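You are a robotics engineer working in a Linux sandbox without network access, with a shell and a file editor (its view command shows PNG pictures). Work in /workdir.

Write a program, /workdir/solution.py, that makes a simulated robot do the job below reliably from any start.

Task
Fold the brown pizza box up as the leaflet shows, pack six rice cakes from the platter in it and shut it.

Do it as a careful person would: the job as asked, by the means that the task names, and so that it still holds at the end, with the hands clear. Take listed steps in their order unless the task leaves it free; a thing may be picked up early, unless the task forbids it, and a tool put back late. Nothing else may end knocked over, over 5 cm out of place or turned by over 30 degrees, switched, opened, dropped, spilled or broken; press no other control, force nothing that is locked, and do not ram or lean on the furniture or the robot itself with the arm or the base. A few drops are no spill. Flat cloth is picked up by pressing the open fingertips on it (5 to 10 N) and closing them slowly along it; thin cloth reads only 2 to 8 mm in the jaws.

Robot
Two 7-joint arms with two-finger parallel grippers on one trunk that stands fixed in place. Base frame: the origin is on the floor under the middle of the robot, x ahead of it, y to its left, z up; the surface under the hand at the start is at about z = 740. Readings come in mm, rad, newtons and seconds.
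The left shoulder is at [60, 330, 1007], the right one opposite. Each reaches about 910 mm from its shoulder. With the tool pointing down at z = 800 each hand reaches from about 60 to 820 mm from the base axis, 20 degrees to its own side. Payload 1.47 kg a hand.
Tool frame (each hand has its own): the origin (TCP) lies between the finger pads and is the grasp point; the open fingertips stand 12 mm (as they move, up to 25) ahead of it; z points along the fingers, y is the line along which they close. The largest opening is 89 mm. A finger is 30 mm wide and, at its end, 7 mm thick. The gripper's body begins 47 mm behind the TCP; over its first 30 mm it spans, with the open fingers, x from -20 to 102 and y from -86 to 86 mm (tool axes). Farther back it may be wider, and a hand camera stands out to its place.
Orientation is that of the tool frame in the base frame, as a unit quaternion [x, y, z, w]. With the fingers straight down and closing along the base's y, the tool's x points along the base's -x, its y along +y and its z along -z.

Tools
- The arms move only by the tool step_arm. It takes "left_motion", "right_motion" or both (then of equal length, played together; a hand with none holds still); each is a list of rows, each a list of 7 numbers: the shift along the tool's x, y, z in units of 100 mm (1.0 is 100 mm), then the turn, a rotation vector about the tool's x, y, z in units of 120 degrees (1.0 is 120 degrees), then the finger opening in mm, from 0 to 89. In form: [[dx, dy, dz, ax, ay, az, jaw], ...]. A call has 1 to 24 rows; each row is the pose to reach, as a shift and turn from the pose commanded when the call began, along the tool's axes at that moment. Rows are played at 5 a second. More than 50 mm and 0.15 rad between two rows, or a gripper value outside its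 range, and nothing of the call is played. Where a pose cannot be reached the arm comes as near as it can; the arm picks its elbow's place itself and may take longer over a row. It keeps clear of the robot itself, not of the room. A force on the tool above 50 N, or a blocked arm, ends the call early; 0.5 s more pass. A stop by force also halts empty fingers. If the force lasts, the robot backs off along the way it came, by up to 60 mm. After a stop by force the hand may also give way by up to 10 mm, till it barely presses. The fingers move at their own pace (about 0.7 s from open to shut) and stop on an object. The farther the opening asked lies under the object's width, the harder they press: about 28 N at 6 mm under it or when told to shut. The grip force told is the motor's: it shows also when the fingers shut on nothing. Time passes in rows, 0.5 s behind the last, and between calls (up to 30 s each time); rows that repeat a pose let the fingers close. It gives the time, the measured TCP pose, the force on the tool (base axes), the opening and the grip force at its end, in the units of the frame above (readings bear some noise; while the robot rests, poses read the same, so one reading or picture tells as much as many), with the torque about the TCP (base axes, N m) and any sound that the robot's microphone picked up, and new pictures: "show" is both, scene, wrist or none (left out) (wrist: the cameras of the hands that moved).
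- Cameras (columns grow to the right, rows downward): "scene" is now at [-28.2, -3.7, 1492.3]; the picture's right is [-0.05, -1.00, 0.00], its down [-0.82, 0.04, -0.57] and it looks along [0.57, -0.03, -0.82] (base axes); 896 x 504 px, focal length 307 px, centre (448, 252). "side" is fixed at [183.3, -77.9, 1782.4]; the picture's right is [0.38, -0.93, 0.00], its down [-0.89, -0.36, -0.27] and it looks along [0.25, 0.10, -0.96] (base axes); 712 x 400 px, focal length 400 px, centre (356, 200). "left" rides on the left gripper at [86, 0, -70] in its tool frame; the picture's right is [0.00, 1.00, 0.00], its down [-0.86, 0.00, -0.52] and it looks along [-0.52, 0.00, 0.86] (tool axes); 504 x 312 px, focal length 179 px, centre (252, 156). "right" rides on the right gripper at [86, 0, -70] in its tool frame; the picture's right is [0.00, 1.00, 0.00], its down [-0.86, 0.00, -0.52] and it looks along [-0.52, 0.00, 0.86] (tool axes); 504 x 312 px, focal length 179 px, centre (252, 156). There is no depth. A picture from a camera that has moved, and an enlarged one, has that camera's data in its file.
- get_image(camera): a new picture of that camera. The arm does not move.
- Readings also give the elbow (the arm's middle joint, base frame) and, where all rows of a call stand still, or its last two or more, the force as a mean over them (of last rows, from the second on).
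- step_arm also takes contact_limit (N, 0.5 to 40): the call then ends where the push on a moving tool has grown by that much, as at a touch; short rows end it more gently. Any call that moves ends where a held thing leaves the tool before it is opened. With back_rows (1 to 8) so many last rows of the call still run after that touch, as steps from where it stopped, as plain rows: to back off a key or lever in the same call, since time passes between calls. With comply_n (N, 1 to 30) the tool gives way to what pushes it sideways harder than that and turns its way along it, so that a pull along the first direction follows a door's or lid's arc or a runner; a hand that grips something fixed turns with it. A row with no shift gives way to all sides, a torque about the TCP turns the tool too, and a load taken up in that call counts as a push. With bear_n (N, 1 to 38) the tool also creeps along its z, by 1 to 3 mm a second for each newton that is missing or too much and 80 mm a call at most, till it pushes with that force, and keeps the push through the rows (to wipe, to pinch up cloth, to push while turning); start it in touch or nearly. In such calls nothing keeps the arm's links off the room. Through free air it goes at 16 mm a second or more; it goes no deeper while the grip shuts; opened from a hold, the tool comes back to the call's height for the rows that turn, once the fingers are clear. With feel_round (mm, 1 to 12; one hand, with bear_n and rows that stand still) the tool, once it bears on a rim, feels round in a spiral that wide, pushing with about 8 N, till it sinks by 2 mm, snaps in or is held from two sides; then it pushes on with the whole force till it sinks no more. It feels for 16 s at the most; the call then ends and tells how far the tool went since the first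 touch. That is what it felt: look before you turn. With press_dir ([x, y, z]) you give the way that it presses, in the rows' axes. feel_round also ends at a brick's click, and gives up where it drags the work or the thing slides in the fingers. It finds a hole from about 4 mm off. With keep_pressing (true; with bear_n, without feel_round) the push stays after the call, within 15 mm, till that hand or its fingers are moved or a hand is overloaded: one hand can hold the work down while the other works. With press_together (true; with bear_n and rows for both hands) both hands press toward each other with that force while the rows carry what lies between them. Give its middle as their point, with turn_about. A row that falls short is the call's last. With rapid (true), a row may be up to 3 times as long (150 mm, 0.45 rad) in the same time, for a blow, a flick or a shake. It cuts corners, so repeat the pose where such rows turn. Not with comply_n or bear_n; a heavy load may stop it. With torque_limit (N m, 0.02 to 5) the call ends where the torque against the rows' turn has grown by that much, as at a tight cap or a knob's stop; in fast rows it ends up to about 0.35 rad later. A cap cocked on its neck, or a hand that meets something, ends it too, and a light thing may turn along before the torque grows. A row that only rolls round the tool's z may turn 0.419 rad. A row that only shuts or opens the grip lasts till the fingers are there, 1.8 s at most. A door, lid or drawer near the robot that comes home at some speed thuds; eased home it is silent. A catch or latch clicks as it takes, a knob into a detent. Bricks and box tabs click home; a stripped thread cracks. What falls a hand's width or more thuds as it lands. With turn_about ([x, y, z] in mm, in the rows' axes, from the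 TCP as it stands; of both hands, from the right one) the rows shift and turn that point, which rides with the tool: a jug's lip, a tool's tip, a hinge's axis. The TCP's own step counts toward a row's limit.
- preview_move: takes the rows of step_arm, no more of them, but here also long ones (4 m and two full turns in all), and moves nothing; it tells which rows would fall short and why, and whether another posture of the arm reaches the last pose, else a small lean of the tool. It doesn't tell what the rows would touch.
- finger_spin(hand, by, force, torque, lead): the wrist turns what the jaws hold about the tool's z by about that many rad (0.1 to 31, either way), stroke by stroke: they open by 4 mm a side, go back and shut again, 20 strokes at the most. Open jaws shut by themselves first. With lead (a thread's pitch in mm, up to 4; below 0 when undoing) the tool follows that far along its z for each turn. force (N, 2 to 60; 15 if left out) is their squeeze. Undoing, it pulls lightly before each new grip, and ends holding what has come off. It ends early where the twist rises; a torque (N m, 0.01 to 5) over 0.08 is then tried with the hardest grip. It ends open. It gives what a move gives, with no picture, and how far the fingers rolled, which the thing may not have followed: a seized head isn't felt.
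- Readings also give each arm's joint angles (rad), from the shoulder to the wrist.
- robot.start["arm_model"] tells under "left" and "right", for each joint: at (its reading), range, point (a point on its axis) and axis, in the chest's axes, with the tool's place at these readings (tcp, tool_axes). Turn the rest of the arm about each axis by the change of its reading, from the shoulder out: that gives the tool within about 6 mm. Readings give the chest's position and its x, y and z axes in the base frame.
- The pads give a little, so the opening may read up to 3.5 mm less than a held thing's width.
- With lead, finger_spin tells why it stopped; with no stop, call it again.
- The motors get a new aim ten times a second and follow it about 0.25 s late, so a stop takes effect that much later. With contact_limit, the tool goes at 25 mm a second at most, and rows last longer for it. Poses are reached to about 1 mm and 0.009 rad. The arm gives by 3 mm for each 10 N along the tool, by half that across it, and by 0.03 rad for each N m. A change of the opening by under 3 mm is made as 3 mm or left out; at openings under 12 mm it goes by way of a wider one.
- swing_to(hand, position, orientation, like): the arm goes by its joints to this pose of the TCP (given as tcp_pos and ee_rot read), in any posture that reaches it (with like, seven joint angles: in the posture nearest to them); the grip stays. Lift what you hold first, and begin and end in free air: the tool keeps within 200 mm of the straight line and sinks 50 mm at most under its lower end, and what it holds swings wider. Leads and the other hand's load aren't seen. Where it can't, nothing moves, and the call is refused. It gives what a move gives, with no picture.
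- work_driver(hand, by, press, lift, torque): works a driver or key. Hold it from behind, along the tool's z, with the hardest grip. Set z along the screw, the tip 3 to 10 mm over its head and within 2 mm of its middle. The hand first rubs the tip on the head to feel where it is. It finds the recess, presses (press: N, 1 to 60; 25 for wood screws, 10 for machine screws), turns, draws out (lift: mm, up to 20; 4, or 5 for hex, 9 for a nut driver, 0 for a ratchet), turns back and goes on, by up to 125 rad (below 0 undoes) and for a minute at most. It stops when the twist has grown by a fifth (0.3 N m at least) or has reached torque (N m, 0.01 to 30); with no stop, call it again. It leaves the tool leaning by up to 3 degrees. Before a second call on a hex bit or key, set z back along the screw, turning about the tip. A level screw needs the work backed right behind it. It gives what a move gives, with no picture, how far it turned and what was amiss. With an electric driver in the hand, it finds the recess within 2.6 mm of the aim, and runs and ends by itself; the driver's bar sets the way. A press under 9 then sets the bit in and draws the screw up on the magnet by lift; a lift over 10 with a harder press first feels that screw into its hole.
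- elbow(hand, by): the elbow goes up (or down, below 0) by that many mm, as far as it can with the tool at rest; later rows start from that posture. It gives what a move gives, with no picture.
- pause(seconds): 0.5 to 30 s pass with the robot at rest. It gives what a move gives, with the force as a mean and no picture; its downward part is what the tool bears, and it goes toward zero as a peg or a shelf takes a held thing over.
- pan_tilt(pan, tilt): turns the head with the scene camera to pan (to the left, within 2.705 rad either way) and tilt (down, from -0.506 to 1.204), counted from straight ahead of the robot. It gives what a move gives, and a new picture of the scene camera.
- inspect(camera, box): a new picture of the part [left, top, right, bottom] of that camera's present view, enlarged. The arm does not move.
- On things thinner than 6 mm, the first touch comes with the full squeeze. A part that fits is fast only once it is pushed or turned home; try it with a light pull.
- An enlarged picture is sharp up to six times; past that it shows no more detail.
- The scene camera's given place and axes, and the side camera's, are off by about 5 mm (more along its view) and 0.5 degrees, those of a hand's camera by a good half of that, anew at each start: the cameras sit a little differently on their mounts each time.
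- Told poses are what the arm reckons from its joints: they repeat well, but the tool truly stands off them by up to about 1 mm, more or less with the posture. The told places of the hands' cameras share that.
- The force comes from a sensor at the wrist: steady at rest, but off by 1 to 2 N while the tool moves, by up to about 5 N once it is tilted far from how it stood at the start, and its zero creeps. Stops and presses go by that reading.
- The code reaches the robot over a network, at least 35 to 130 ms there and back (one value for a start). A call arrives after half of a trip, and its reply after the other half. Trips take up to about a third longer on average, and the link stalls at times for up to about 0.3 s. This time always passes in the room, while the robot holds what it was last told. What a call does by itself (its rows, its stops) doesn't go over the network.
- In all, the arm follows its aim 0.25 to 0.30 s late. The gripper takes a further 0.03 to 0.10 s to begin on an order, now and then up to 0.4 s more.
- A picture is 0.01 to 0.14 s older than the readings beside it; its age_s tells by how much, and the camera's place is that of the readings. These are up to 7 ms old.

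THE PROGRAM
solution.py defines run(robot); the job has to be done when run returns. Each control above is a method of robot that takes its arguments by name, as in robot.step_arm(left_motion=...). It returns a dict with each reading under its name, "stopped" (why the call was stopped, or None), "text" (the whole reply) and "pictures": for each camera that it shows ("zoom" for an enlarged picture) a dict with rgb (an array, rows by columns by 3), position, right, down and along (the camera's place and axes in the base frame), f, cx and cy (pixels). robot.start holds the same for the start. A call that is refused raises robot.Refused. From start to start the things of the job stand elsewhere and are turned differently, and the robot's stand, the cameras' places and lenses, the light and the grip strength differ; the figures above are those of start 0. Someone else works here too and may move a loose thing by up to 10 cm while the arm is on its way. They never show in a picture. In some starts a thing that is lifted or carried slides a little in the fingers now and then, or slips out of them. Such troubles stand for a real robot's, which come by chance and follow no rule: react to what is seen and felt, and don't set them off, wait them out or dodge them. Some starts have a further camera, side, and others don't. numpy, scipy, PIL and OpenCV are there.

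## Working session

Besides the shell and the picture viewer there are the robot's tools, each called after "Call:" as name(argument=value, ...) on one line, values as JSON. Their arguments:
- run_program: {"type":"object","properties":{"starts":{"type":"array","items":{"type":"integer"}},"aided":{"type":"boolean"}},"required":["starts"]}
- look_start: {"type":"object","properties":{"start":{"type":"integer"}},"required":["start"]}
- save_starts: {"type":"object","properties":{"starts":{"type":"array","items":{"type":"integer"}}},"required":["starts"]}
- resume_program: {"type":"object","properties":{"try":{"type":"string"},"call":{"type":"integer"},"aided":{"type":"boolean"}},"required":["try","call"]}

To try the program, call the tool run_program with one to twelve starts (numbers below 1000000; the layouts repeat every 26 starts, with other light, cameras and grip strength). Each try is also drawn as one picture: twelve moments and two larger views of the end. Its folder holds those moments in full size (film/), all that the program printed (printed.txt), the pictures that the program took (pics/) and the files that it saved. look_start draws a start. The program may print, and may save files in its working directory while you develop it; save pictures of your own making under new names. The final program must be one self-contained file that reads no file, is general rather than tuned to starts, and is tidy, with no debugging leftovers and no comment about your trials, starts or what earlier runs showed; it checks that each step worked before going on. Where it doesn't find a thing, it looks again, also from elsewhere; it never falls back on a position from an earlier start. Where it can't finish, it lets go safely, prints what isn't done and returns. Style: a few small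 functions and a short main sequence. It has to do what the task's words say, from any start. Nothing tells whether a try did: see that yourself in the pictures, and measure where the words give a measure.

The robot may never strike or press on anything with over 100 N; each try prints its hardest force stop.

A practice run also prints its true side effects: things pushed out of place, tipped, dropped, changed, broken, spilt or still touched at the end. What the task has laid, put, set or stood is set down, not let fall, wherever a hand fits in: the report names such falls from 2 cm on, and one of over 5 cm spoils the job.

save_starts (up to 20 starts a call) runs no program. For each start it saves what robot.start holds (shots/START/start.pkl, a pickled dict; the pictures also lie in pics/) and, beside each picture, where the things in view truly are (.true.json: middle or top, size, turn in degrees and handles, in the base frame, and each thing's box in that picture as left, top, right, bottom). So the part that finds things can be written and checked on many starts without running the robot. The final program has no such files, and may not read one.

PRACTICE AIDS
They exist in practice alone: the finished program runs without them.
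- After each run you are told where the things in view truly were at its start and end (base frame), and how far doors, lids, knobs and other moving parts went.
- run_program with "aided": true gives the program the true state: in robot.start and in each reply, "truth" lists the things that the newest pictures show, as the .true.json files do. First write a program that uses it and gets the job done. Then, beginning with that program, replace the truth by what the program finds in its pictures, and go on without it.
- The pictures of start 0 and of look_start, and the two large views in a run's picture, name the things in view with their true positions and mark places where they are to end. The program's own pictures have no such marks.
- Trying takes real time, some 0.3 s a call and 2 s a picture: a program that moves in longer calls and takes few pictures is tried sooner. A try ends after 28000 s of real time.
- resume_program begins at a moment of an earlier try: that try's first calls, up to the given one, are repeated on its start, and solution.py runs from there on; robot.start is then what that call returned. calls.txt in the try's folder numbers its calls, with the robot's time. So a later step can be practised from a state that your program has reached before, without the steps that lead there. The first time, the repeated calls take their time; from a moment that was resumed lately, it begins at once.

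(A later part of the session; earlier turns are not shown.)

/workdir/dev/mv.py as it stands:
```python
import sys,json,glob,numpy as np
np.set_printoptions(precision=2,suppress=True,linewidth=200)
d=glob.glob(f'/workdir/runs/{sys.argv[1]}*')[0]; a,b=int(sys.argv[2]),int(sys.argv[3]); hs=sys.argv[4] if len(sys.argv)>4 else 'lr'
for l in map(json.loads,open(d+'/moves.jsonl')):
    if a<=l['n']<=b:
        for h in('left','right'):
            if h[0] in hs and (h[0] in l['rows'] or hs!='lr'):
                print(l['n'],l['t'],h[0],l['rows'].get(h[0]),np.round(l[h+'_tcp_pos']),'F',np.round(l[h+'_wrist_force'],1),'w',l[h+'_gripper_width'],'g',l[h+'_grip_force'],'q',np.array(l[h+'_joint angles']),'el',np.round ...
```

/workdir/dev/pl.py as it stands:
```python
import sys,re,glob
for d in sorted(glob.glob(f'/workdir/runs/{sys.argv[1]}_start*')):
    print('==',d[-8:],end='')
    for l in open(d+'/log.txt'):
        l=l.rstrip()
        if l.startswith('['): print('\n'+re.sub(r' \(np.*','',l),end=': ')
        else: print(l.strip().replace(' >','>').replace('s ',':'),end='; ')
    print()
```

Call:
run_program(starts=[478,440,156,445], aided=true)

```text
start 478: the program ran to its end; ended at 188 s after 142 calls; force stops 0; side effects: rice cake broken; rice cake broken; picture: runs/048_start478/film.png
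truly, at the start (base frame, mm): brown pizza box middle [600.0, 116.0, 741.0], turned 0.0 degrees; rice cake middle [600.0, -168.0, 758.0], turned -94.0 degrees; brown pizza box inside top [600.0, 118.0, 743.0], turned 0.0 degrees; rice cake middle [525.0, -168.0, 758.0], turned -87.0 degrees; rice cake middle [675.0, -242.0, 758.0], turned -89.0 degrees; rice cake middle [525.0, -242.0, 758.0], turned -87.0 degrees; rice cake middle [600.0, -242.0, 758.0], turned -94.0 degrees; rice cake middle [675.0, -168.0, 758.0], turned -89.0 degrees; brown pizza box left side middle [488.0, 116.0, 741.0], turned to 0.0 degrees (shut 90.0, open 0.0); brown pizza box left back ear middle [489.0, 233.0, 741.0], turned to 0.0 degrees (shut 90.0, open 0.0); brown pizza box left front ear middle [488.0, -1.0, 741.0], turned to -0.0 degrees (shut 90.0, open 0.0); brown pizza box back wall middle [600.0, 233.0, 741.0], turned to -0.0 degrees (shut 90.0, open 0.0); brown pizza box front wall middle [600.0, 0.0, 741.0], turned to -0.0 degrees (shut 90.0, open 0.0); brown pizza box wall top middle [600.0, -29.0, 741.0], turned to -0.0 degrees (shut 90.0, open 0.0); brown pizza box left lid wing middle [498.0, 348.0, 741.0], turned to 0.0 degrees (shut 90.0, open 0.0); brown pizza box inner wall middle [600.0, -57.0, 741.0], turned to 0.0 degrees (shut 90.0, open 0.0)
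truly, at the end (base frame, mm): brown pizza box middle [600.0, 116.0, 741.0], turned 0.0 degrees; rice cake middle [600.0, -168.0, 758.0], turned -94.0 degrees; brown pizza box inside top [600.0, 118.0, 743.0], turned 0.0 degrees; rice cake middle [525.0, -167.0, 758.0], turned -87.0 degrees; rice cake middle [676.0, -241.0, 758.0], turned -89.0 degrees; rice cake middle [526.0, -241.0, 758.0], turned -87.0 degrees; rice cake middle [601.0, -241.0, 758.0], turned -94.0 degrees; rice cake middle [675.0, -167.0, 758.0], turned -89.0 degrees; platter middle [600.0, -205.0, 746.0], turned -90.0 degrees; brown pizza box inner wall middle [600.0, -57.0, 741.0], turned to 0.0 degrees (shut 90.0, open 0.0); brown pizza box wall top middle [600.0, -29.0, 741.0], turned to -0.0 degrees (shut 90.0, open 0.0); brown pizza box right front ear middle [712.0, -1.0, 741.0], turned to -0.0 degrees (shut 90.0, open 0.0); brown pizza box front wall middle [600.0, 0.0, 741.0], turned to -0.0 degrees (shut 90.0, open 0.0); brown pizza box left side middle [488.0, 116.0, 741.0], turned to 0.0 degrees (shut 90.0, open 0.0); brown pizza box left front ear middle [488.0, -1.0, 741.0], turned to -0.0 degrees (shut 90.0, open 0.0); brown pizza box left back ear middle [489.0, 233.0, 741.0], turned to 0.0 degrees (shut 90.0, open 0.0)
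truly, parts that move: brown pizza box left side turns from 90 (shut) to 0 (open) degrees: 0 at the start, 0 to 0 on the way, 0 at the end; brown pizza box left back ear turns from 90 (shut) to 0 (open) degrees: 0 at the start, 0 to 0 on the way, 0 at the end; brown pizza box left front ear turns from 90 (shut) to 0 (open) degrees: -0 at the start, -0 to -0 on the way, -0 at the end; brown pizza box back wall turns from 90 (shut) to 0 (open) degrees: -0 at the start, -0 to -0 on the way, -0 at the end; brown pizza box front wall turns from 90 (shut) to 0 (open) degrees: -0 at the start, -0 to -0 on the way, -0 at the end; brown pizza box wall top turns from 90 (shut) to 0 (open) degrees: -0 at the start, -0 to -0 on the way, -0 at the end; brown pizza box left lid wing turns from 90 (shut) to 0 (open) degrees: 0 at the start, 0 to 0 on the way, 0 at the end; brown pizza box inner wall turns from 90 (shut) to 0 (open) degrees: 0 at the start, 0 to 0 on the way, 0 at the end

start 440: the program ran to its end; ended at 183 s after 142 calls; force stops 0; side effects: none; picture: runs/048_start440/film.png
truly, at the start (base frame, mm): brown pizza box middle [500.0, 66.0, 741.0], turned 0.0 degrees; rice cake middle [425.0, -292.0, 758.0], turned -87.0 degrees; brown pizza box inside top [500.0, 68.0, 743.0], turned 0.0 degrees; rice cake middle [500.0, -218.0, 758.0], turned -94.0 degrees; rice cake middle [575.0, -292.0, 758.0], turned -89.0 degrees; rice cake middle [425.0, -218.0, 758.0], turned -87.0 degrees; rice cake middle [500.0, -292.0, 758.0], turned -94.0 degrees; rice cake middle [575.0, -218.0, 758.0], turned -89.0 degrees; brown pizza box left side middle [388.0, 66.0, 741.0], turned to 0.0 degrees (shut 90.0, open 0.0); brown pizza box left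 back ear middle [389.0, 183.0, 741.0], turned to 0.0 degrees (shut 90.0, open 0.0); brown pizza box left front ear middle [388.0, -51.0, 741.0], turned to -0.0 degrees (shut 90.0, open 0.0); brown pizza box back wall middle [500.0, 183.0, 741.0], turned to -0.0 degrees (shut 90.0, open 0.0); brown pizza box front wall middle [500.0, -50.0, 741.0], turned to -0.0 degrees (shut 90.0, open 0.0); platter middle [500.0, -255.0, 746.0], turned -90.0 degrees; brown pizza box wall top middle [500.0, -79.0, 741.0], turned to -0.0 degrees (shut 90.0, open 0.0); brown pizza box inner wall middle [500.0, -107.0, 741.0], turned to 0.0 degrees (shut 90.0, open 0.0)
truly, at the end (base frame, mm): brown pizza box middle [500.0, 66.0, 741.0], turned 0.0 degrees; rice cake middle [425.0, -292.0, 758.0], turned -87.0 degrees; brown pizza box inside top [500.0, 68.0, 743.0], turned 0.0 degrees; rice cake middle [501.0, -218.0, 758.0], turned -94.0 degrees; rice cake middle [575.0, -292.0, 758.0], turned -89.0 degrees; rice cake middle [425.0, -218.0, 758.0], turned -87.0 degrees; rice cake middle [501.0, -292.0, 758.0], turned -94.0 degrees; rice cake middle [575.0, -218.0, 758.0], turned -89.0 degrees; platter middle [500.0, -255.0, 746.0], turned -90.0 degrees; brown pizza box inner wall middle [500.0, -107.0, 741.0], turned to 0.0 degrees (shut 90.0, open 0.0); brown pizza box wall top middle [500.0, -79.0, 741.0], turned to -0.0 degrees (shut 90.0, open 0.0); brown pizza box right front ear middle [612.0, -51.0, 741.0], turned to -0.0 degrees (shut 90.0, open 0.0); brown pizza box front wall middle [500.0, -50.0, 741.0], turned to -0.0 degrees (shut 90.0, open 0.0); brown pizza box left front ear middle [388.0, -51.0, 741.0], turned to -0.0 degrees (shut 90.0, open 0.0); brown pizza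 box right side middle [612.0, 66.0, 741.0], turned to 0.0 degrees (shut 90.0, open 0.0); brown pizza box left side middle [388.0, 66.0, 741.0], turned to 0.0 degrees (shut 90.0, open 0.0)
truly, parts that move: brown pizza box left side turns from 90 (shut) to 0 (open) degrees: 0 at the start, 0 to 0 on the way, 0 at the end; brown pizza box left back ear turns from 90 (shut) to 0 (open) degrees: 0 at the start, 0 to 0 on the way, 0 at the end; brown pizza box left front ear turns from 90 (shut) to 0 (open) degrees: -0 at the start, -0 to -0 on the way, -0 at the end; brown pizza box back wall turns from 90 (shut) to 0 (open) degrees: -0 at the start, -0 to -0 on the way, -0 at the end; brown pizza box front wall turns from 90 (shut) to 0 (open) degrees: -0 at the start, -0 to -0 on the way, -0 at the end; brown pizza box wall top turns from 90 (shut) to 0 (open) degrees: -0 at the start, -0 to -0 on the way, -0 at the end; brown pizza box inner wall turns from 90 (shut) to 0 (open) degrees: 0 at the start, 0 to 0 on the way, 0 at the end; brown pizza box right front ear turns from 90 (shut) to 0 (open) degrees: -0 at the start, -0 to -0 on the way, -0 at the end

start 156: the program ran to its end; ended at 178 s after 142 calls; force stops 0; side effects: none; picture: runs/048_start156/film.png
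truly, at the start (base frame, mm): brown pizza box middle [463.0, 117.0, 741.0], turned 0.0 degrees; rice cake middle [500.0, -242.0, 758.0], turned -94.0 degrees; brown pizza box inside top [463.0, 118.0, 743.0], turned 0.0 degrees; rice cake middle [500.0, -168.0, 758.0], turned -94.0 degrees; rice cake middle [575.0, -168.0, 758.0], turned -89.0 degrees; rice cake middle [425.0, -242.0, 758.0], turned -87.0 degrees; rice cake middle [575.0, -242.0, 758.0], turned -89.0 degrees; rice cake middle [425.0, -168.0, 758.0], turned -87.0 degrees; brown pizza box right side middle [575.0, 117.0, 741.0], turned to 0.0 degrees (shut 90.0, open 0.0); brown pizza box front wall middle [463.0, 0.0, 741.0], turned to -0.0 degrees (shut 90.0, open 0.0); brown pizza box back wall middle [463.0, 233.0, 741.0], turned to -0.0 degrees (shut 90.0, open 0.0); brown pizza box left side middle [352.0, 117.0, 741.0], turned to 0.0 degrees (shut 90.0, open 0.0); brown pizza box wall top middle [463.0, -29.0, 741.0], turned to -0.0 degrees (shut 90.0, open 0.0); brown pizza box right front ear middle [575.0, -1.0, 741.0], turned to -0.0 degrees (shut 90.0, open 0.0); platter middle [500.0, -205.0, 746.0], turned -90.0 degrees; brown pizza box right back ear middle [575.0, 233.0, 741.0], turned to 0.0 degrees (shut 90.0, open 0.0)
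truly, at the end (base frame, mm): brown pizza box middle [463.0, 117.0, 741.0], turned 0.0 degrees; rice cake middle [500.0, -242.0, 758.0], turned -94.0 degrees; brown pizza box inside top [463.0, 118.0, 743.0], turned 0.0 degrees; rice cake middle [500.0, -168.0, 758.0], turned -94.0 degrees; rice cake middle [575.0, -168.0, 758.0], turned -89.0 degrees; rice cake middle [425.0, -242.0, 758.0], turned -87.0 degrees; rice cake middle [575.0, -242.0, 758.0], turned -89.0 degrees; rice cake middle [425.0, -168.0, 758.0], turned -87.0 degrees; platter middle [500.0, -205.0, 746.0], turned -90.0 degrees; brown pizza box inner wall middle [463.0, -56.0, 741.0], turned to 0.0 degrees (shut 90.0, open 0.0); brown pizza box right front ear middle [575.0, -1.0, 741.0], turned to -0.0 degrees (shut 90.0, open 0.0); brown pizza box wall top middle [463.0, -29.0, 741.0], turned to -0.0 degrees (shut 90.0, open 0.0); brown pizza box front wall middle [463.0, 0.0, 741.0], turned to -0.0 degrees (shut 90.0, open 0.0); brown pizza box left front ear middle [352.0, -1.0, 741.0], turned to -0.0 degrees (shut 90.0, open 0.0); brown pizza box right side middle [575.0, 117.0, 741.0], turned to 0.0 degrees (shut 90.0, open 0.0); brown pizza box back wall middle [463.0, 233.0, 741.0], turned to -0.0 degrees (shut 90.0, open 0.0)
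truly, parts that move: brown pizza box right side turns from 90 (shut) to 0 (open) degrees: 0 at the start, 0 to 0 on the way, 0 at the end; brown pizza box front wall turns from 90 (shut) to 0 (open) degrees: -0 at the start, -0 to -0 on the way, -0 at the end; brown pizza box back wall turns from 90 (shut) to 0 (open) degrees: -0 at the start, -0 to -0 on the way, -0 at the end; brown pizza box left side turns from 90 (shut) to 0 (open) degrees: 0 at the start, 0 to 0 on the way, 0 at the end; brown pizza box wall top turns from 90 (shut) to 0 (open) degrees: -0 at the start, -0 to -0 on the way, -0 at the end; brown pizza box right front ear turns from 90 (shut) to 0 (open) degrees: -0 at the start, -0 to -0 on the way, -0 at the end; brown pizza box right back ear turns from 90 (shut) to 0 (open) degrees: 0 at the start, 0 to 0 on the way, 0 at the end; brown pizza box inner wall turns from 90 (shut) to 0 (open) degrees: 0 at the start, 0 to 0 on the way, 0 at the end

start 445: the program ran to its end; ended at 235 s after 142 calls; force stops 0; side effects: none; picture: runs/048_start445/film.png
truly, at the start (base frame, mm): brown pizza box middle [600.0, 116.0, 741.0], turned 0.0 degrees; rice cake middle [675.0, -168.0, 758.0], turned -89.0 degrees; brown pizza box inside top [600.0, 118.0, 743.0], turned 0.0 degrees; rice cake middle [525.0, -242.0, 758.0], turned -87.0 degrees; rice cake middle [525.0, -168.0, 758.0], turned -87.0 degrees; rice cake middle [600.0, -242.0, 758.0], turned -94.0 degrees; rice cake middle [600.0, -168.0, 758.0], turned -94.0 degrees; rice cake middle [675.0, -242.0, 758.0], turned -89.0 degrees; brown pizza box left side middle [488.0, 116.0, 741.0], turned to 0.0 degrees (shut 90.0, open 0.0); brown pizza box left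 back ear middle [489.0, 233.0, 741.0], turned to 0.0 degrees (shut 90.0, open 0.0); brown pizza box left front ear middle [488.0, -1.0, 741.0], turned to -0.0 degrees (shut 90.0, open 0.0); brown pizza box back wall middle [600.0, 233.0, 741.0], turned to -0.0 degrees (shut 90.0, open 0.0); brown pizza box front wall middle [600.0, 0.0, 741.0], turned to -0.0 degrees (shut 90.0, open 0.0); brown pizza box wall top middle [600.0, -29.0, 741.0], turned to -0.0 degrees (shut 90.0, open 0.0); brown pizza box left lid wing middle [498.0, 348.0, 741.0], turned to 0.0 degrees (shut 90.0, open 0.0); brown pizza box inner wall middle [600.0, -57.0, 741.0], turned to 0.0 degrees (shut 90.0, open 0.0)
truly, at the end (base frame, mm): brown pizza box middle [600.0, 116.0, 741.0], turned 0.0 degrees; rice cake middle [655.0, -181.0, 758.0], turned -90.0 degrees; brown pizza box inside top [600.0, 118.0, 743.0], turned 0.0 degrees; rice cake middle [526.0, -242.0, 758.0], turned -87.0 degrees; rice cake middle [526.0, -168.0, 758.0], turned -87.0 degrees; rice cake middle [600.0, -242.0, 758.0], turned -94.0 degrees; rice cake middle [601.0, -168.0, 758.0], turned -94.0 degrees; rice cake middle [676.0, -225.0, 758.0], turned -88.0 degrees; platter middle [601.0, -205.0, 746.0], turned -90.0 degrees; brown pizza box inner wall middle [600.0, -57.0, 741.0], turned to 0.0 degrees (shut 90.0, open 0.0); brown pizza box wall top middle [600.0, -29.0, 741.0], turned to -0.0 degrees (shut 90.0, open 0.0); brown pizza box right front ear middle [712.0, -1.0, 741.0], turned to -0.0 degrees (shut 90.0, open 0.0); brown pizza box front wall middle [600.0, 0.0, 741.0], turned to -0.0 degrees (shut 90.0, open 0.0); brown pizza box left front ear middle [488.0, -1.0, 741.0], turned to -0.0 degrees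 (shut 90.0, open 0.0); brown pizza box left side middle [488.0, 116.0, 741.0], turned to 0.0 degrees (shut 90.0, open 0.0); brown pizza box left back ear middle [489.0, 233.0, 741.0], turned to 0.0 degrees (shut 90.0, open 0.0)
truly, parts that move: brown pizza box left side turns from 90 (shut) to 0 (open) degrees: 0 at the start, 0 to 0 on the way, 0 at the end; brown pizza box left back ear turns from 90 (shut) to 0 (open) degrees: 0 at the start, 0 to 0 on the way, 0 at the end; brown pizza box left front ear turns from 90 (shut) to 0 (open) degrees: -0 at the start, -0 to -0 on the way, -0 at the end; brown pizza box back wall turns from 90 (shut) to 0 (open) degrees: -0 at the start, -0 to -0 on the way, -0 at the end; brown pizza box front wall turns from 90 (shut) to 0 (open) degrees: -0 at the start, -0 to -0 on the way, -0 at the end; brown pizza box wall top turns from 90 (shut) to 0 (open) degrees: -0 at the start, -0 to -0 on the way, -0 at the end; brown pizza box left lid wing turns from 90 (shut) to 0 (open) degrees: 0 at the start, 0 to 0 on the way, 0 at the end; brown pizza box inner wall turns from 90 (shut) to 0 (open) degrees: 0 at the start, 0 to 0 on the way, 0 at the end
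```

```bash
python /workdir/dev/pl.py 048
```

```text
== start156
[(48, 40.5, 40.5)]: 2.2:41.9/4.5>41.9/4.5; 1.4:41.9/4.3>41.9/4.1; 1.6:41.9/5.2>41.9/5.1; 1.3:41.9/4.3>41.9/4.8; 1.4:41.9/4.4>41.9/5.1; 1.2:41.9/4.3>41.9/4.2; check 1.2:42.8/2.5; 
[(48, 40, 40)]: 1.7:41.9/5.9>41.9/5.9; 1.4:41.9/5.7>41.9/5.7; 1.4:41.6/7.6>41.6/7.5; 1.6:41.6/7.3>41.6/6.9; 1.9:41.6/7.1>41.6/7.9; 1.6:41.6/7.5>41.6/7.6; check 1.5:42.5/4.2; 
[(48, 39.5, 39.5)]: 1.6:41.6/7.2>41.6/7.6; 1.6:41.6/7.0>41.6/7.4; 1.4:41.6/7.5>41.6/7.6; 2.0:41.9/7.0>41.9/6.9; 1.5:41.6/6.9>41.6/7.0; 1.6:41.6/8.1>41.6/7.5; check 2.0:42.5/0.1!; 
[(40.5, 40.5, 40.5)]: 1.4:42.5/4.7>42.5/4.6; 1.3:41.9/5.2>41.9/5.1; 1.9:42.5/4.8>42.5/4.6; 1.6:41.9/5.6>41.9/5.5; 1.5:41.9/6.0>41.9/5.9; 1.5:42.5/3.8>42.5/3.9; check 1.4:42.5/3.7; 
[(48, 43, 43), (40, 40)]: 1.5:43.6/1.2 | 1.2:41.6/7.4>41.6/7.6; 1.5:43.6/0.7 | 1.1:41.6/7.1>41.6/7.5; 1.4:43.6/1.0 | 1.0:41.6/7.6>41.6/7.7; 1.6:43.6/1.1 | 1.5:41.6/7.6>41.6/7.2; 1.4:43.6/0.9 | 1.1:41.6/8.1>41.6/8.1; 1.5:43.6/0.9 | 1.1:41.6/7.1>41.6/7.6; check 1.5:42.5/4.1; 
[(48, 42.8, 42.8)]: 2.0:43.2/0.1!>43.2/0.0; 1.6:43.2/0.0>43.2/0.0; 1.4:43.2/0.1>43.2/0.0; 1.5:43.2/0.0>43.2/0.1; 1.5:43.2/0.0>43.2/0.0; 1.5:43.2/0.0>43.2/0.1; check 1.2:42.8/0.7; 
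== start440
[(48, 40.5, 40.5)]: 2.2:42.6/6.1>42.6/6.4; 2.0:42.6/5.8>42.6/5.8; 2.0:42.2/6.0>42.2/6.6; 1.8:42.2/6.9>42.2/6.7; 1.2:42.2/6.5>42.2/7.1; 1.8:42.6/5.9>42.6/6.4; check 1.2:42.9/2.9; 
[(48, 40, 40)]: 1.7:42.2/7.4>42.2/6.9; 1.5:42.2/7.6>42.2/7.7; 1.5:42.2/6.9>42.2/6.9; 1.2:42.2/7.8>42.2/7.6; 1.6:42.2/8.1>42.2/7.4; 1.4:42.2/7.5>42.2/7.1; check 1.2:42.9/2.5; 
[(48, 39.5, 39.5)]: 2.2:42.2/7.3>42.2/7.1; 1.5:41.4/9.4>41.4/9.0; 1.7:42.2/7.9>42.2/8.9; 1.5:41.4/9.3>41.4/9.2; 1.6:42.2/7.4>42.2/7.8; 1.5:42.2/7.2>42.2/7.7; check 1.9:42.6/1.6!; 
[(40.5, 40.5, 40.5)]: 1.5:42.2/7.0>42.2/7.1; 1.6:42.6/6.5>42.6/5.9; 1.5:42.2/7.6>42.2/7.0; 1.7:42.6/6.5>42.6/5.8; 2.0:42.2/5.8>42.2/5.7; 1.7:42.6/6.3>42.6/6.4; check 1.5:42.9/3.1; 
[(48, 43, 43), (40, 40)]: 1.8:43.3/1.7 | 1.2:41.4/8.2>41.4/8.2; 1.5:43.7/0.9 | 1.8:42.2/7.3>42.2/7.1; 1.5:43.7/0.4 | 1.7:42.2/7.5>42.2/6.6; 1.3:43.3/1.7 | 1.2:41.4/8.6>41.4/8.7; 1.5:43.7/0.6 | 1.7:42.2/7.5>42.2/7.0; 1.3:43.3/1.5 | 1.2:41.4/8.9>41.4/8.4; check 2.0:42.6/0.0!; 
[(48, 42.8, 42.8)]: 1.9:42.6/0.2!>42.9/0.6; 1.2:42.9/0.6>42.9/1.2; 1.2:42.9/0.5>42.9/0.9; 1.5:43.3/0.2>43.3/0.1; 1.7:43.3/0.0>43.3/0.0; 1.7:43.3/0.1>43.3/0.0; check 1.4:42.6/1.3; 
== start445
[(48, 40.5, 40.5)]: 1.4:42.8/3.3>42.8/3.4; 1.5:42.8/3.4>42.8/3.2; 1.2:42.4/4.0>42.4/4.2; 1.3:42.4/4.5>42.4/4.3; 1.7:42.4/4.3>42.4/4.2; 1.8:42.4/4.8>42.4/4.4; check 1.6:43.3/1.6; 
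[(48, 40, 40)]: 1.7:42.4/4.6>42.4/4.4; 1.7:42.4/4.2>42.4/4.7; 1.7:42.4/4.2>42.4/4.4; 1.4:42.4/4.3>42.4/4.1; 1.7:42.4/4.5>42.4/4.1; 1.7:42.4/4.2>42.4/4.2; check 1.6:43.3/1.7; 
[(48, 39.5, 39.5)]: 1.7:42.0/5.6>42.0/5.9; 1.5:42.0/5.2>42.4/4.7; 1.7:42.4/4.2>42.4/4.2; 1.7:42.0/5.1>42.0/5.7; 1.4:42.0/6.0>42.0/5.5; 1.4:42.0/4.5>42.0/4.7; check 1.5:43.3/2.0; 
[(40.5, 40.5, 40.5)]: 1.4:42.4/4.1>42.4/4.3; 1.5:42.4/4.2>42.4/3.7; 1.5:42.4/4.2>42.4/4.0; 1.5:42.4/4.1>42.4/4.1; 1.5:42.4/4.3>42.4/4.4; 1.5:42.4/4.1>42.4/3.7; check 1.6:43.3/1.9; 
[(48, 43, 43), (40, 40)]: 10.9:46.8/4.4 | 5.8:44.4/3.9>44.4/3.9; 1.5:45.6/0.5 | 1.9:42.8/0.5>42.8/1.1; 1.7:46.1/0.5 | 1.3:43.3/0.4>43.3/0.4; 1.4:45.2/0.4 | 5.9:42.8/2.0>42.8/1.5; 1.7:45.6/0.4 | 5.8:43.3/2.4>43.3/1.8; 1.8:45.2/0.9 | 1.2:43.3/1.0>43.3/0.6; check 1.7:44.4/1.1; 
[(48, 42.8, 42.8)]: 10.9:46.8/3.1>46.8/3.7; 1.4:45.6/1.8>45.6/1.9; 1.4:45.6/1.5>45.6/2.0; 6.4:46.3/2.0>46.3/2.6; 6.3:46.1/2.6>46.1/2.1; 6.3:46.8/3.0>46.8/2.4; check 6.2:45.6/3.3; 
== start478
[(48, 40.5, 40.5)]: 2.2:42.1/5.2>42.1/5.4; 1.8:41.6/6.6>42.1/5.6; 1.8:41.6/6.1>41.6/6.5; 2.0:42.4/4.6>42.1/6.1; 1.8:42.1/0.0>42.1/0.0; 1.2:40.3/0.1>40.3/0.1; check 1.2:42.1/0.1; 
[(48, 40, 40)]: 2.2:41.6/7.5>41.6/6.6; 2.2:41.6/6.7>41.6/7.0; 1.9:41.6/7.1>41.6/7.0; 2.1:41.6/7.1>41.6/6.3; 1.8:41.6/6.9>41.6/7.1; 1.8:41.6/7.7>41.6/6.9; check 1.4:38.7/18.6; 
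[(48, 39.5, 39.5)]: 2.9:41.1/7.3>41.1/6.7; 1.2:41.1/7.7>41.1/8.0; 2.1:41.6/6.2>41.6/6.5; 1.9:41.1/6.9>41.1/7.0; 1.2:41.1/7.1>41.1/7.3; 1.8:41.1/7.5>41.1/7.1; check 1.7:42.1/0.2!; 
[(40.5, 40.5, 40.5)]: 1.4:42.1/4.8>42.1/4.2; 2.3:42.1/6.6>42.1/5.7; 1.6:42.1/5.0>42.1/5.6; 2.1:42.1/5.4>42.1/6.0; 2.2:40.8/1.3!>40.3/1.2; 1.5:40.8/1.5>40.8/0.6; check 1.2:42.1/0.1; 
[(48, 43, 43), (40, 40)]: 1.5:43.2/0.7 | 2.5:41.6/5.7>42.1/6.0; 1.3:43.7/1.1 | 1.7:41.6/7.0>41.6/7.3; 1.5:43.7/1.2 | 1.7:41.6/6.3>41.6/6.9; 1.4:43.7/0.7 | 1.9:41.6/7.2>41.6/7.0; 1.2:43.7/0.9 | 1.2:41.6/6.8>41.6/7.1; 1.7:43.7/1.2 | 1.7:41.6/7.2>41.6/6.7; check 1.8:42.4/0.7!; 
[(48, 42.8, 42.8)]: 1.4:43.2/2.3>43.2/1.6; 1.4:43.2/0.9>43.7/1.0; 1.7:43.2/1.6>43.2/1.9; 1.5:42.4/3.7>42.4/4.0; 1.8:42.4/0.1!>42.4/0.6; 1.3:42.4/0.4>42.4/0.6; check 1.4:42.4/0.9; 
```

View /workdir/runs/048_start445/film.png

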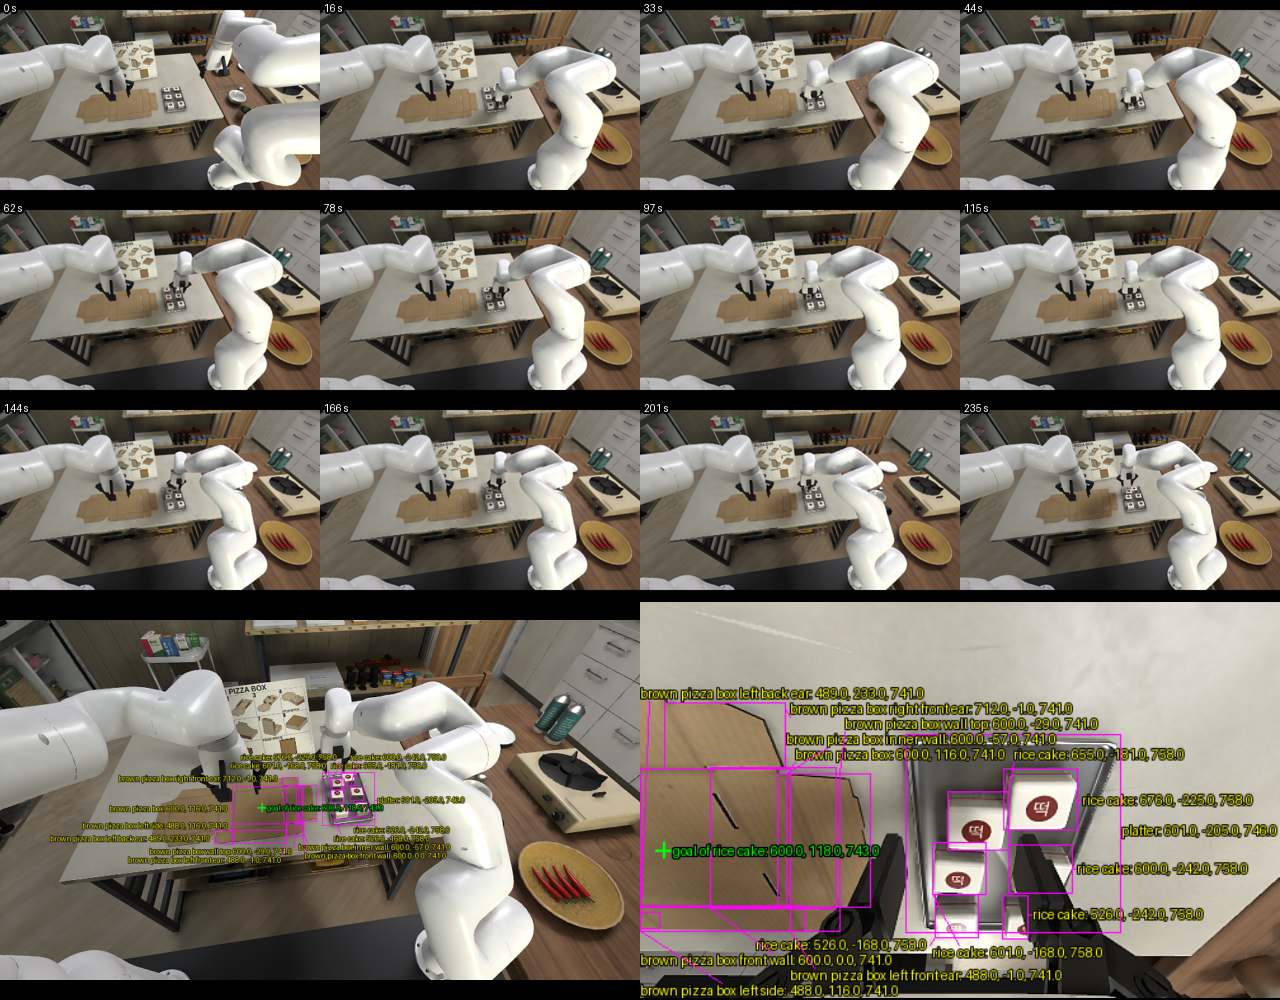

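```bash
cd /workdir; grep -n "cakes #\|grip \|set " runs/039_start445/log.txt | cut -c1-200 | tail -32; python dev/mv.py 039_start445 318 372 r | awk '$4==5 || $4==3' | cut -c1-150 | tail -12
```

```text
1:== 0 find the box and the cakes #0 t=0
2:    cakes #8 6 524,-168(-0.7,-0.2,-1) 674,-167(-0.7,0.8,1) 599,-167(-0.7,0.8,0) 674,-241(-0.7,0.8,1) 599,-241(-0.7,0.8,-0) 524,-242(-0.7,-0.2,-1)
66:== 17 pack six rice cakes #227 t=429.4
72:    cakes #252 6 674,-167(-1.1,0.8,-1) 674,-241(-1.1,0.8,1) 599,-167(-1.1,0.8,0) 599,-241(-1.1,0.8,1) 524,-167(-1.1,0.8,-1) 524,-242(-1.1,-0.2,-0)
73:    cakes #254 4 599,-167(-1.1,0.8,2) 524,-241(-1.1,0.8,1) 524,-167(-1.1,0.8,0) 599,-241(-1.1,0.8,-1)
74:    grip True 41 42.8 2.5
76:    set True 2.7
78:    cakes #270 6 674,-167(-1.1,0.8,-1) 599,-167(-1.1,0.8,1) 674,-241(-1.1,0.8,1) 599,-241(-1.1,0.8,1) 524,-242(-1.1,-0.2,1) 451,32(-0.1,-1.2,-1)
79:    cakes #272 3 599,-241(-1.1,0.8,0) 599,-167(-1.1,0.8,-1) 524,-241(-1.1,0.8,0)
80:    grip True 41 42.8 3.1
82:    set True 2.8
84:    cakes #288 6 674,-167(-1.1,0.8,-0) 599,-167(-1.1,0.8,0) 599,-241(-1.1,0.8,1) 674,-241(-1.1,0.8,1) 450,-37(-0.1,-0.2,-1) 450,32(-1.1,-1.2,-0)
85:    cakes #290 5 674,-167(-1.1,0.8,-0) 599,-241(-1.1,0.8,1) 599,-167(-1.1,0.8,2) 452,32(0.9,-1.2,-4) 674,-241(-1.1,0.8,-0)
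86:    grip True 41 42.8 3.1
88:    set True 3.4
90:    cakes #306 6 674,-167(-1.1,0.8,-1) 674,-241(-1.1,0.8,1) 599,-242(-1.1,-0.2,1) 499,32(-0.1,-2.2,-1) 451,32(-0.1,-1.2,-1) 451,-37(0.9,-0.2,-0)
91:    cakes #308 6 674,-241(-1.1,0.8,-2) 674,-167(-1.1,0.8,0) 599,-241(-1.1,0.8,3) 500,31(0.9,-3.2,-2) 452,31(0.9,-2.2,-1) 452,-38(1.9,-1.2,-2)
92:    grip True 41 42.8 3.2
94:    set True 3.2
96:    cakes #324 6 674,-167(-1.1,0.8,-1) 674,-241(-1.1,0.8,1) 500,-37(-0.1,-1.2,-2) 499,33(-0.1,-1.2,-0) 450,-37(-0.1,-0.2,-0) 451,32(-0.1,-1.2,-1)
97:    cakes #326 3 674,-241(-1.1,0.8,1) 674,-167(-1.1,0.8,2) 500,33(0.9,-1.2,-5)
98:    grip True 41 42.8 3.0
100:    set True 3.0
102:    cakes #342 6 674,-241(-1.1,0.8,0) 548,33(-0.1,-1.2,1) 500,-37(-0.1,-1.2,-2) 499,33(-0.1,-1.2,-1) 451,32(-0.1,-1.2,-1) 451,-37(0.9,-0.2,-1)
103:    cakes #344 4 674,-241(-1.1,0.8,2) 501,32(1.9,-2.2,-3) 453,31(1.9,-2.2,-1) 501,-37(0.9,-1.2,-2)
104:    grip True 41 42.8 2.5
106:    set True 3.0
108:    cakes #360 6 548,34(-0.1,-0.2,0) 500,-36(-0.1,-0.2,-1) 499,33(-0.1,-1.2,-0) 451,-37(0.9,-0.2,0) 548,-36(-0.1,-0.2,-1) 451,32(-0.1,-1.2,-1)
110:    cakes #366 6 547,-36(-1.1,-0.2,1) 499,-37(-1.1,-1.2,-0) 499,32(-0.1,-2.2,0) 450,-37(-0.1,-0.2,-0) 450,32(-1.1,-1.2,-0) 547,36(-1.1,1.8,0)
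112:    cakes #372 6 547,-36(-0.7,0.3,-1) 449,-37(-0.7,0.3,0) 498,-36(-1.7,0.3,-1) 547,34(-0.7,0.3,1) 498,34(-0.7,0.3,1) 449,33(-1.7,0.3,-0)
319 565.2 r 5 [ 574. -204.  911.] F [ 0.1  0.  -0.5] w 0.0 g 17.1 q [-0.16  0.27  0.44  1.89 -0.14  1.    0.34] el [ 187. -328. 1276.] 
325 571.4 r 3 [ 674. -167.  828.] F [ 0.1  0.1 -0.5] w 58.0 g 0.1 q [-0.03  0.74  0.4   1.43 -0.31  1.03  0.43] el [ 295. -317. 1190.] 
327 575.2 r 5 [ 674. -167.  777.] F [ 0.2  0.1 -0.4] w 58.0 g 0.0 q [-0.02  0.82  0.38  1.46 -0.34  0.93  0.4 ] el [ 308. -316. 1171.] 
328 576.6 r 3 [ 674. -167.  778.] F [ 0.3  0.1 -0.1] w 42.8 g 3.0 q [-0.02  0.82  0.38  1.46 -0.34  0.93  0.4 ] el [ 308. -316. 1171.] 
334 587.9 r 3 [547.  34. 778.] F [ 0.6  0.1 -0.9] w 42.8 g 2.1 q [ 0.3   0.74  0.42  1.61 -0.37  0.87  0.86] el [ 277. -240. 1190.] 
343 597.9 r 3 [ 673. -241.  827.] F [ 0.   0.3 -1.2] w 58.0 g 0.1 q [-0.12  0.68  0.35  1.52 -0.26  0.98  0.28] el [ 284. -339. 1203.] 
345 600.8 r 5 [ 674. -241.  777.] F [ 0.2  0.2 -0.9] w 58.0 g 0.1 q [-0.11  0.76  0.33  1.55 -0.29  0.88  0.27] el [ 298. -340. 1185.] 
346 602.2 r 3 [ 674. -241.  778.] F [ 0.3  0.2 -0.3] w 42.8 g 2.5 q [-0.11  0.76  0.33  1.55 -0.29  0.88  0.27] el [ 298. -340. 1185.] 
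352 612.0 r 3 [547. -36. 777.] F [ 0.2  0.1 -0.9] w 42.8 g 2.9 q [ 0.19  0.62  0.39  1.81 -0.32  0.78  0.75] el [ 262. -270. 1217.] 
355 616.5 r 5 [ 574. -204.  910.] F [ 0.1  0.1 -0.5] w 0.0 g 17.5 q [-0.14  0.28  0.42  1.89 -0.13  1.    0.34] el [ 188. -327. 1276.] 
367 628.9 r 5 [ 514. -134.  962.] F [ 0.1  0.2 -1. ] w 0.0 g 16.7 q [-0.12  0.06  0.48  2.01  0.12  1.03  0.3 ] el [ 127. -314. 1297.] 
```

```bash
cd /workdir/dev; cat mk.sh; grep -n "def grip_gently" -A40 p4_steps.py; grep -n "def set_down" -A45 p4_steps.py
```

```text
#!/bin/bash
cd /workdir/dev; cat p1_model.py <(echo) p2_see.py <(echo) p3_rig.py <(echo) p4_steps.py | cat -s > /dev/null; cat p1_model.py p2_see.py p3_rig.py p4_steps.py > final.py
if [ "$1" = dbg ]; then cat final.py dbg2.py > ../solution.py; elif [ "$1" = final ]; then cp final.py ../solution.py; fi; wc -l final.py
361:def grip_gently(rig):
362-    """Closes a little farther each time, until the fingers bear on the cake with a few newtons."""
363-    for jaw in (41, 39.5, 38, 36.5):
364-        rig.go("right", opened(rig.aim["right"], 48), *[opened(rig.aim["right"], jaw)] * 2)
365-        if rig.grip("right") > 2:
366-            return True
367-    return False
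368-
369-
370-def set_down(rig, pose):
371-    """Lowers the cake to a pose and lets go. False tells that it slipped out or that something is in the way."""
372-    rig.go("right", shifted(pose, 64 * Z), shifted(pose, 36 * Z), step=35)
373-    if rig.grip("right") > 1:
374-        rig.go("right", pose, step=12, contact_limit=4)
375-    down = rig.pose("right").p[2] < pose.p[2] + 14
376-    if down:
377-        rig.go("right", opened(rig.aim["right"], pose.jaw + 11))
378-    rig.go("right", opened(shifted(pose, 64 * Z), rig.aim["right"].jaw))
379-    return down
380-
381-
382-def pack_cake(rig, box, cake, turned, place):
383-    """Takes a cake to its place, which is looked up anew above the box, or else back to where it lay."""
384-    def target():
385-        return tip_at(box.at(*place, 11.5), box.tool(0), source.jaw)
386-    if not (reach_cake(rig, box, cake, turned) and grip_gently(rig)):
387-        rig.go("right", opened(rig.aim["right"], 58), opened(raised_to(rig.aim["right"], 105), 58))
388-        return False
389-    source = rig.aim["right"]
390-    rig.go("right", shifted(source, 64 * Z), shifted(target(), 64 * Z), step=35)
391-    moved(rig, box, 6)
392-    if rig.grip("right") > 1 and set_down(rig, target()):
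393-        return True
394-    if rig.grip("right") > 1:
395-        set_down(rig, source)
396-    return False
397-
398-
399-def pack(rig, box):
400-    """Done when two of three signs agree: six were set down, six are seen in the box, none is seen outside it."""
401-    let_lid_up(rig, box)
370:def set_down(rig, pose):
371-    """Lowers the cake to a pose and lets go. False tells that it slipped out or that something is in the way."""
372-    rig.go("right", shifted(pose, 64 * Z), shifted(pose, 36 * Z), step=35)
373-    if rig.grip("right") > 1:
374-        rig.go("right", pose, step=12, contact_limit=4)
375-    down = rig.pose("right").p[2] < pose.p[2] + 14
376-    if down:
377-        rig.go("right", opened(rig.aim["right"], pose.jaw + 11))
378-    rig.go("right", opened(shifted(pose, 64 * Z), rig.aim["right"].jaw))
379-    return down
380-
381-
382-def pack_cake(rig, box, cake, turned, place):
383-    """Takes a cake to its place, which is looked up anew above the box, or else back to where it lay."""
384-    def target():
385-        return tip_at(box.at(*place, 11.5), box.tool(0), source.jaw)
386-    if not (reach_cake(rig, box, cake, turned) and grip_gently(rig)):
387-        rig.go("right", opened(rig.aim["right"], 58), opened(raised_to(rig.aim["right"], 105), 58))
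388-        return False
389-    source = rig.aim["right"]
390-    rig.go("right", shifted(source, 64 * Z), shifted(target(), 64 * Z), step=35)
391-    moved(rig, box, 6)
392-    if rig.grip("right") > 1 and set_down(rig, target()):
393-        return True
394-    if rig.grip("right") > 1:
395-        set_down(rig, source)
396-    return False
397-
398-
399-def pack(rig, box):
400-    """Done when two of three signs agree: six were set down, six are seen in the box, none is seen outside it."""
401-    let_lid_up(rig, box)
402-    bring(rig, box, slide_tray, x=rig.edge + 100, yaw=0)
403-    misses = 0
404-    while True:
405-        cakes = look_for_cakes(rig, box)
406-        move = next_move(rig, box, cakes, misses)
407-        if not move or misses > 3:
408-            break
409-        if pack_cake(rig, box, *move):
410-            rig.packed.append(move[2])
411-            misses = 0
412-        else:
413-            misses += 1
414-    hover(rig, box, "right")
415-    look(rig, box)
```

```bash
cd /workdir/dev; cat probe_d.py; echo ------; cat v.py; echo ------; cat pl.py
```

```text
import time
OUT = open('log.txt', 'w')
def log(*a): print(*a, file=OUT, flush=True)
def jaws(rig, *js):
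    t = rig.last['time_s']
    r = rig.last = rig.robot.step_arm(right_motion=[[0, 0, 0, 0, 0, 0, j] for j in js])
    rig.aim['right'] = opened(rig.aim['right'], js[-1])
    return f'{r["time_s"] - t:.1f}s {r["right_gripper_width"]}/{r["right_grip_force"]}' + ('!' if r['stopped'] else '')
def rest(rig, s=0.5):
    r = rig.last = rig.robot.pause(seconds=s)
    return f'>{r["right_gripper_width"]}/{r["right_grip_force"]}'
def run(robot):
    rig = Rig(robot)
    mid = np.mean([t['centre'] for t in robot.start['truth'] if t['name'] == 'rice cake'], 0)
    rig.swing('right', Pose(vec(mid[0] - 25, mid[1], TABLE + 170), tool(0), 89))
    cakes = [vec(*t['centre'][:2], (t['yaw'] + 45) % 90 - 45) for t in robot.get_image(camera='right')['truth'] + robot.get_image(camera='scene')['truth'] if t['name'] == 'rice cake']
    cakes = sorted({tuple(c) for c in cakes})
    rng = np.random.default_rng(1)
    for cake, calls in zip(cakes, VARIANTS):
        around = opened(tip_at(vec(*cake[:2], TABLE + 13.5), tool(cake[2]), 41), 58)
        rig.go('right', opened(shifted(rig.aim['right'], 50 * Z), 58), shifted(around, 50 * Z))
        rig.go('right', around, step=12)
        log(calls, cake)
        for k in range(REPEAT):
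            time.sleep(rng.random() * 0.1)
            line = ' | '.join(jaws(rig, *js) for js in calls), rest(rig)
            if k == CARRY:
                here, f0 = rig.aim['right'], rig.force('right')
                rig.go('right', shifted(here, 64 * Z), shifted(here, 64 * Z + 100 * Y), shifted(here, 64 * Z), shifted(here, 10 * Z), step=35)
                t = min((t for t in robot.get_image(camera='right')['truth'] if t['name'] == 'rice cake'), key=lambda t: apart(vec(*t['centre']), vec(*cake)))
                line += ('carried', rest(rig), t['centre'][2] - 768, t['tilt'], round((rig.force('right') - f0)[2], 2))
                rig.go('right', here, step=12)
            log('    ', *line)
            jaws(rig, 52)
        log('     check', jaws(rig, 48, 42, 42)); jaws(rig, 58)
    rig.go('right', shifted(rig.aim['right'], 60 * Z))
------

REPEAT, CARRY = 6, -1
VARIANTS = [[(48, 40.5, 40.5)], [(48, 40, 40)], [(48, 39.5, 39.5)], [(40.5, 40.5, 40.5)], [(48, 43, 43), (40, 40)], [(48, 42.8, 42.8)]]
------
import sys,re,glob
for d in sorted(glob.glob(f'/workdir/runs/{sys.argv[1]}_start*')):
    print('==',d[-8:],end='')
    for l in open(d+'/log.txt'):
        l=l.rstrip()
        if l.startswith('['): print('\n'+re.sub(r' \(np.*','',l),end=': ')
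        else: print(l.strip().replace(' >','>').replace('s ',':'),end='; ')
    print()
```

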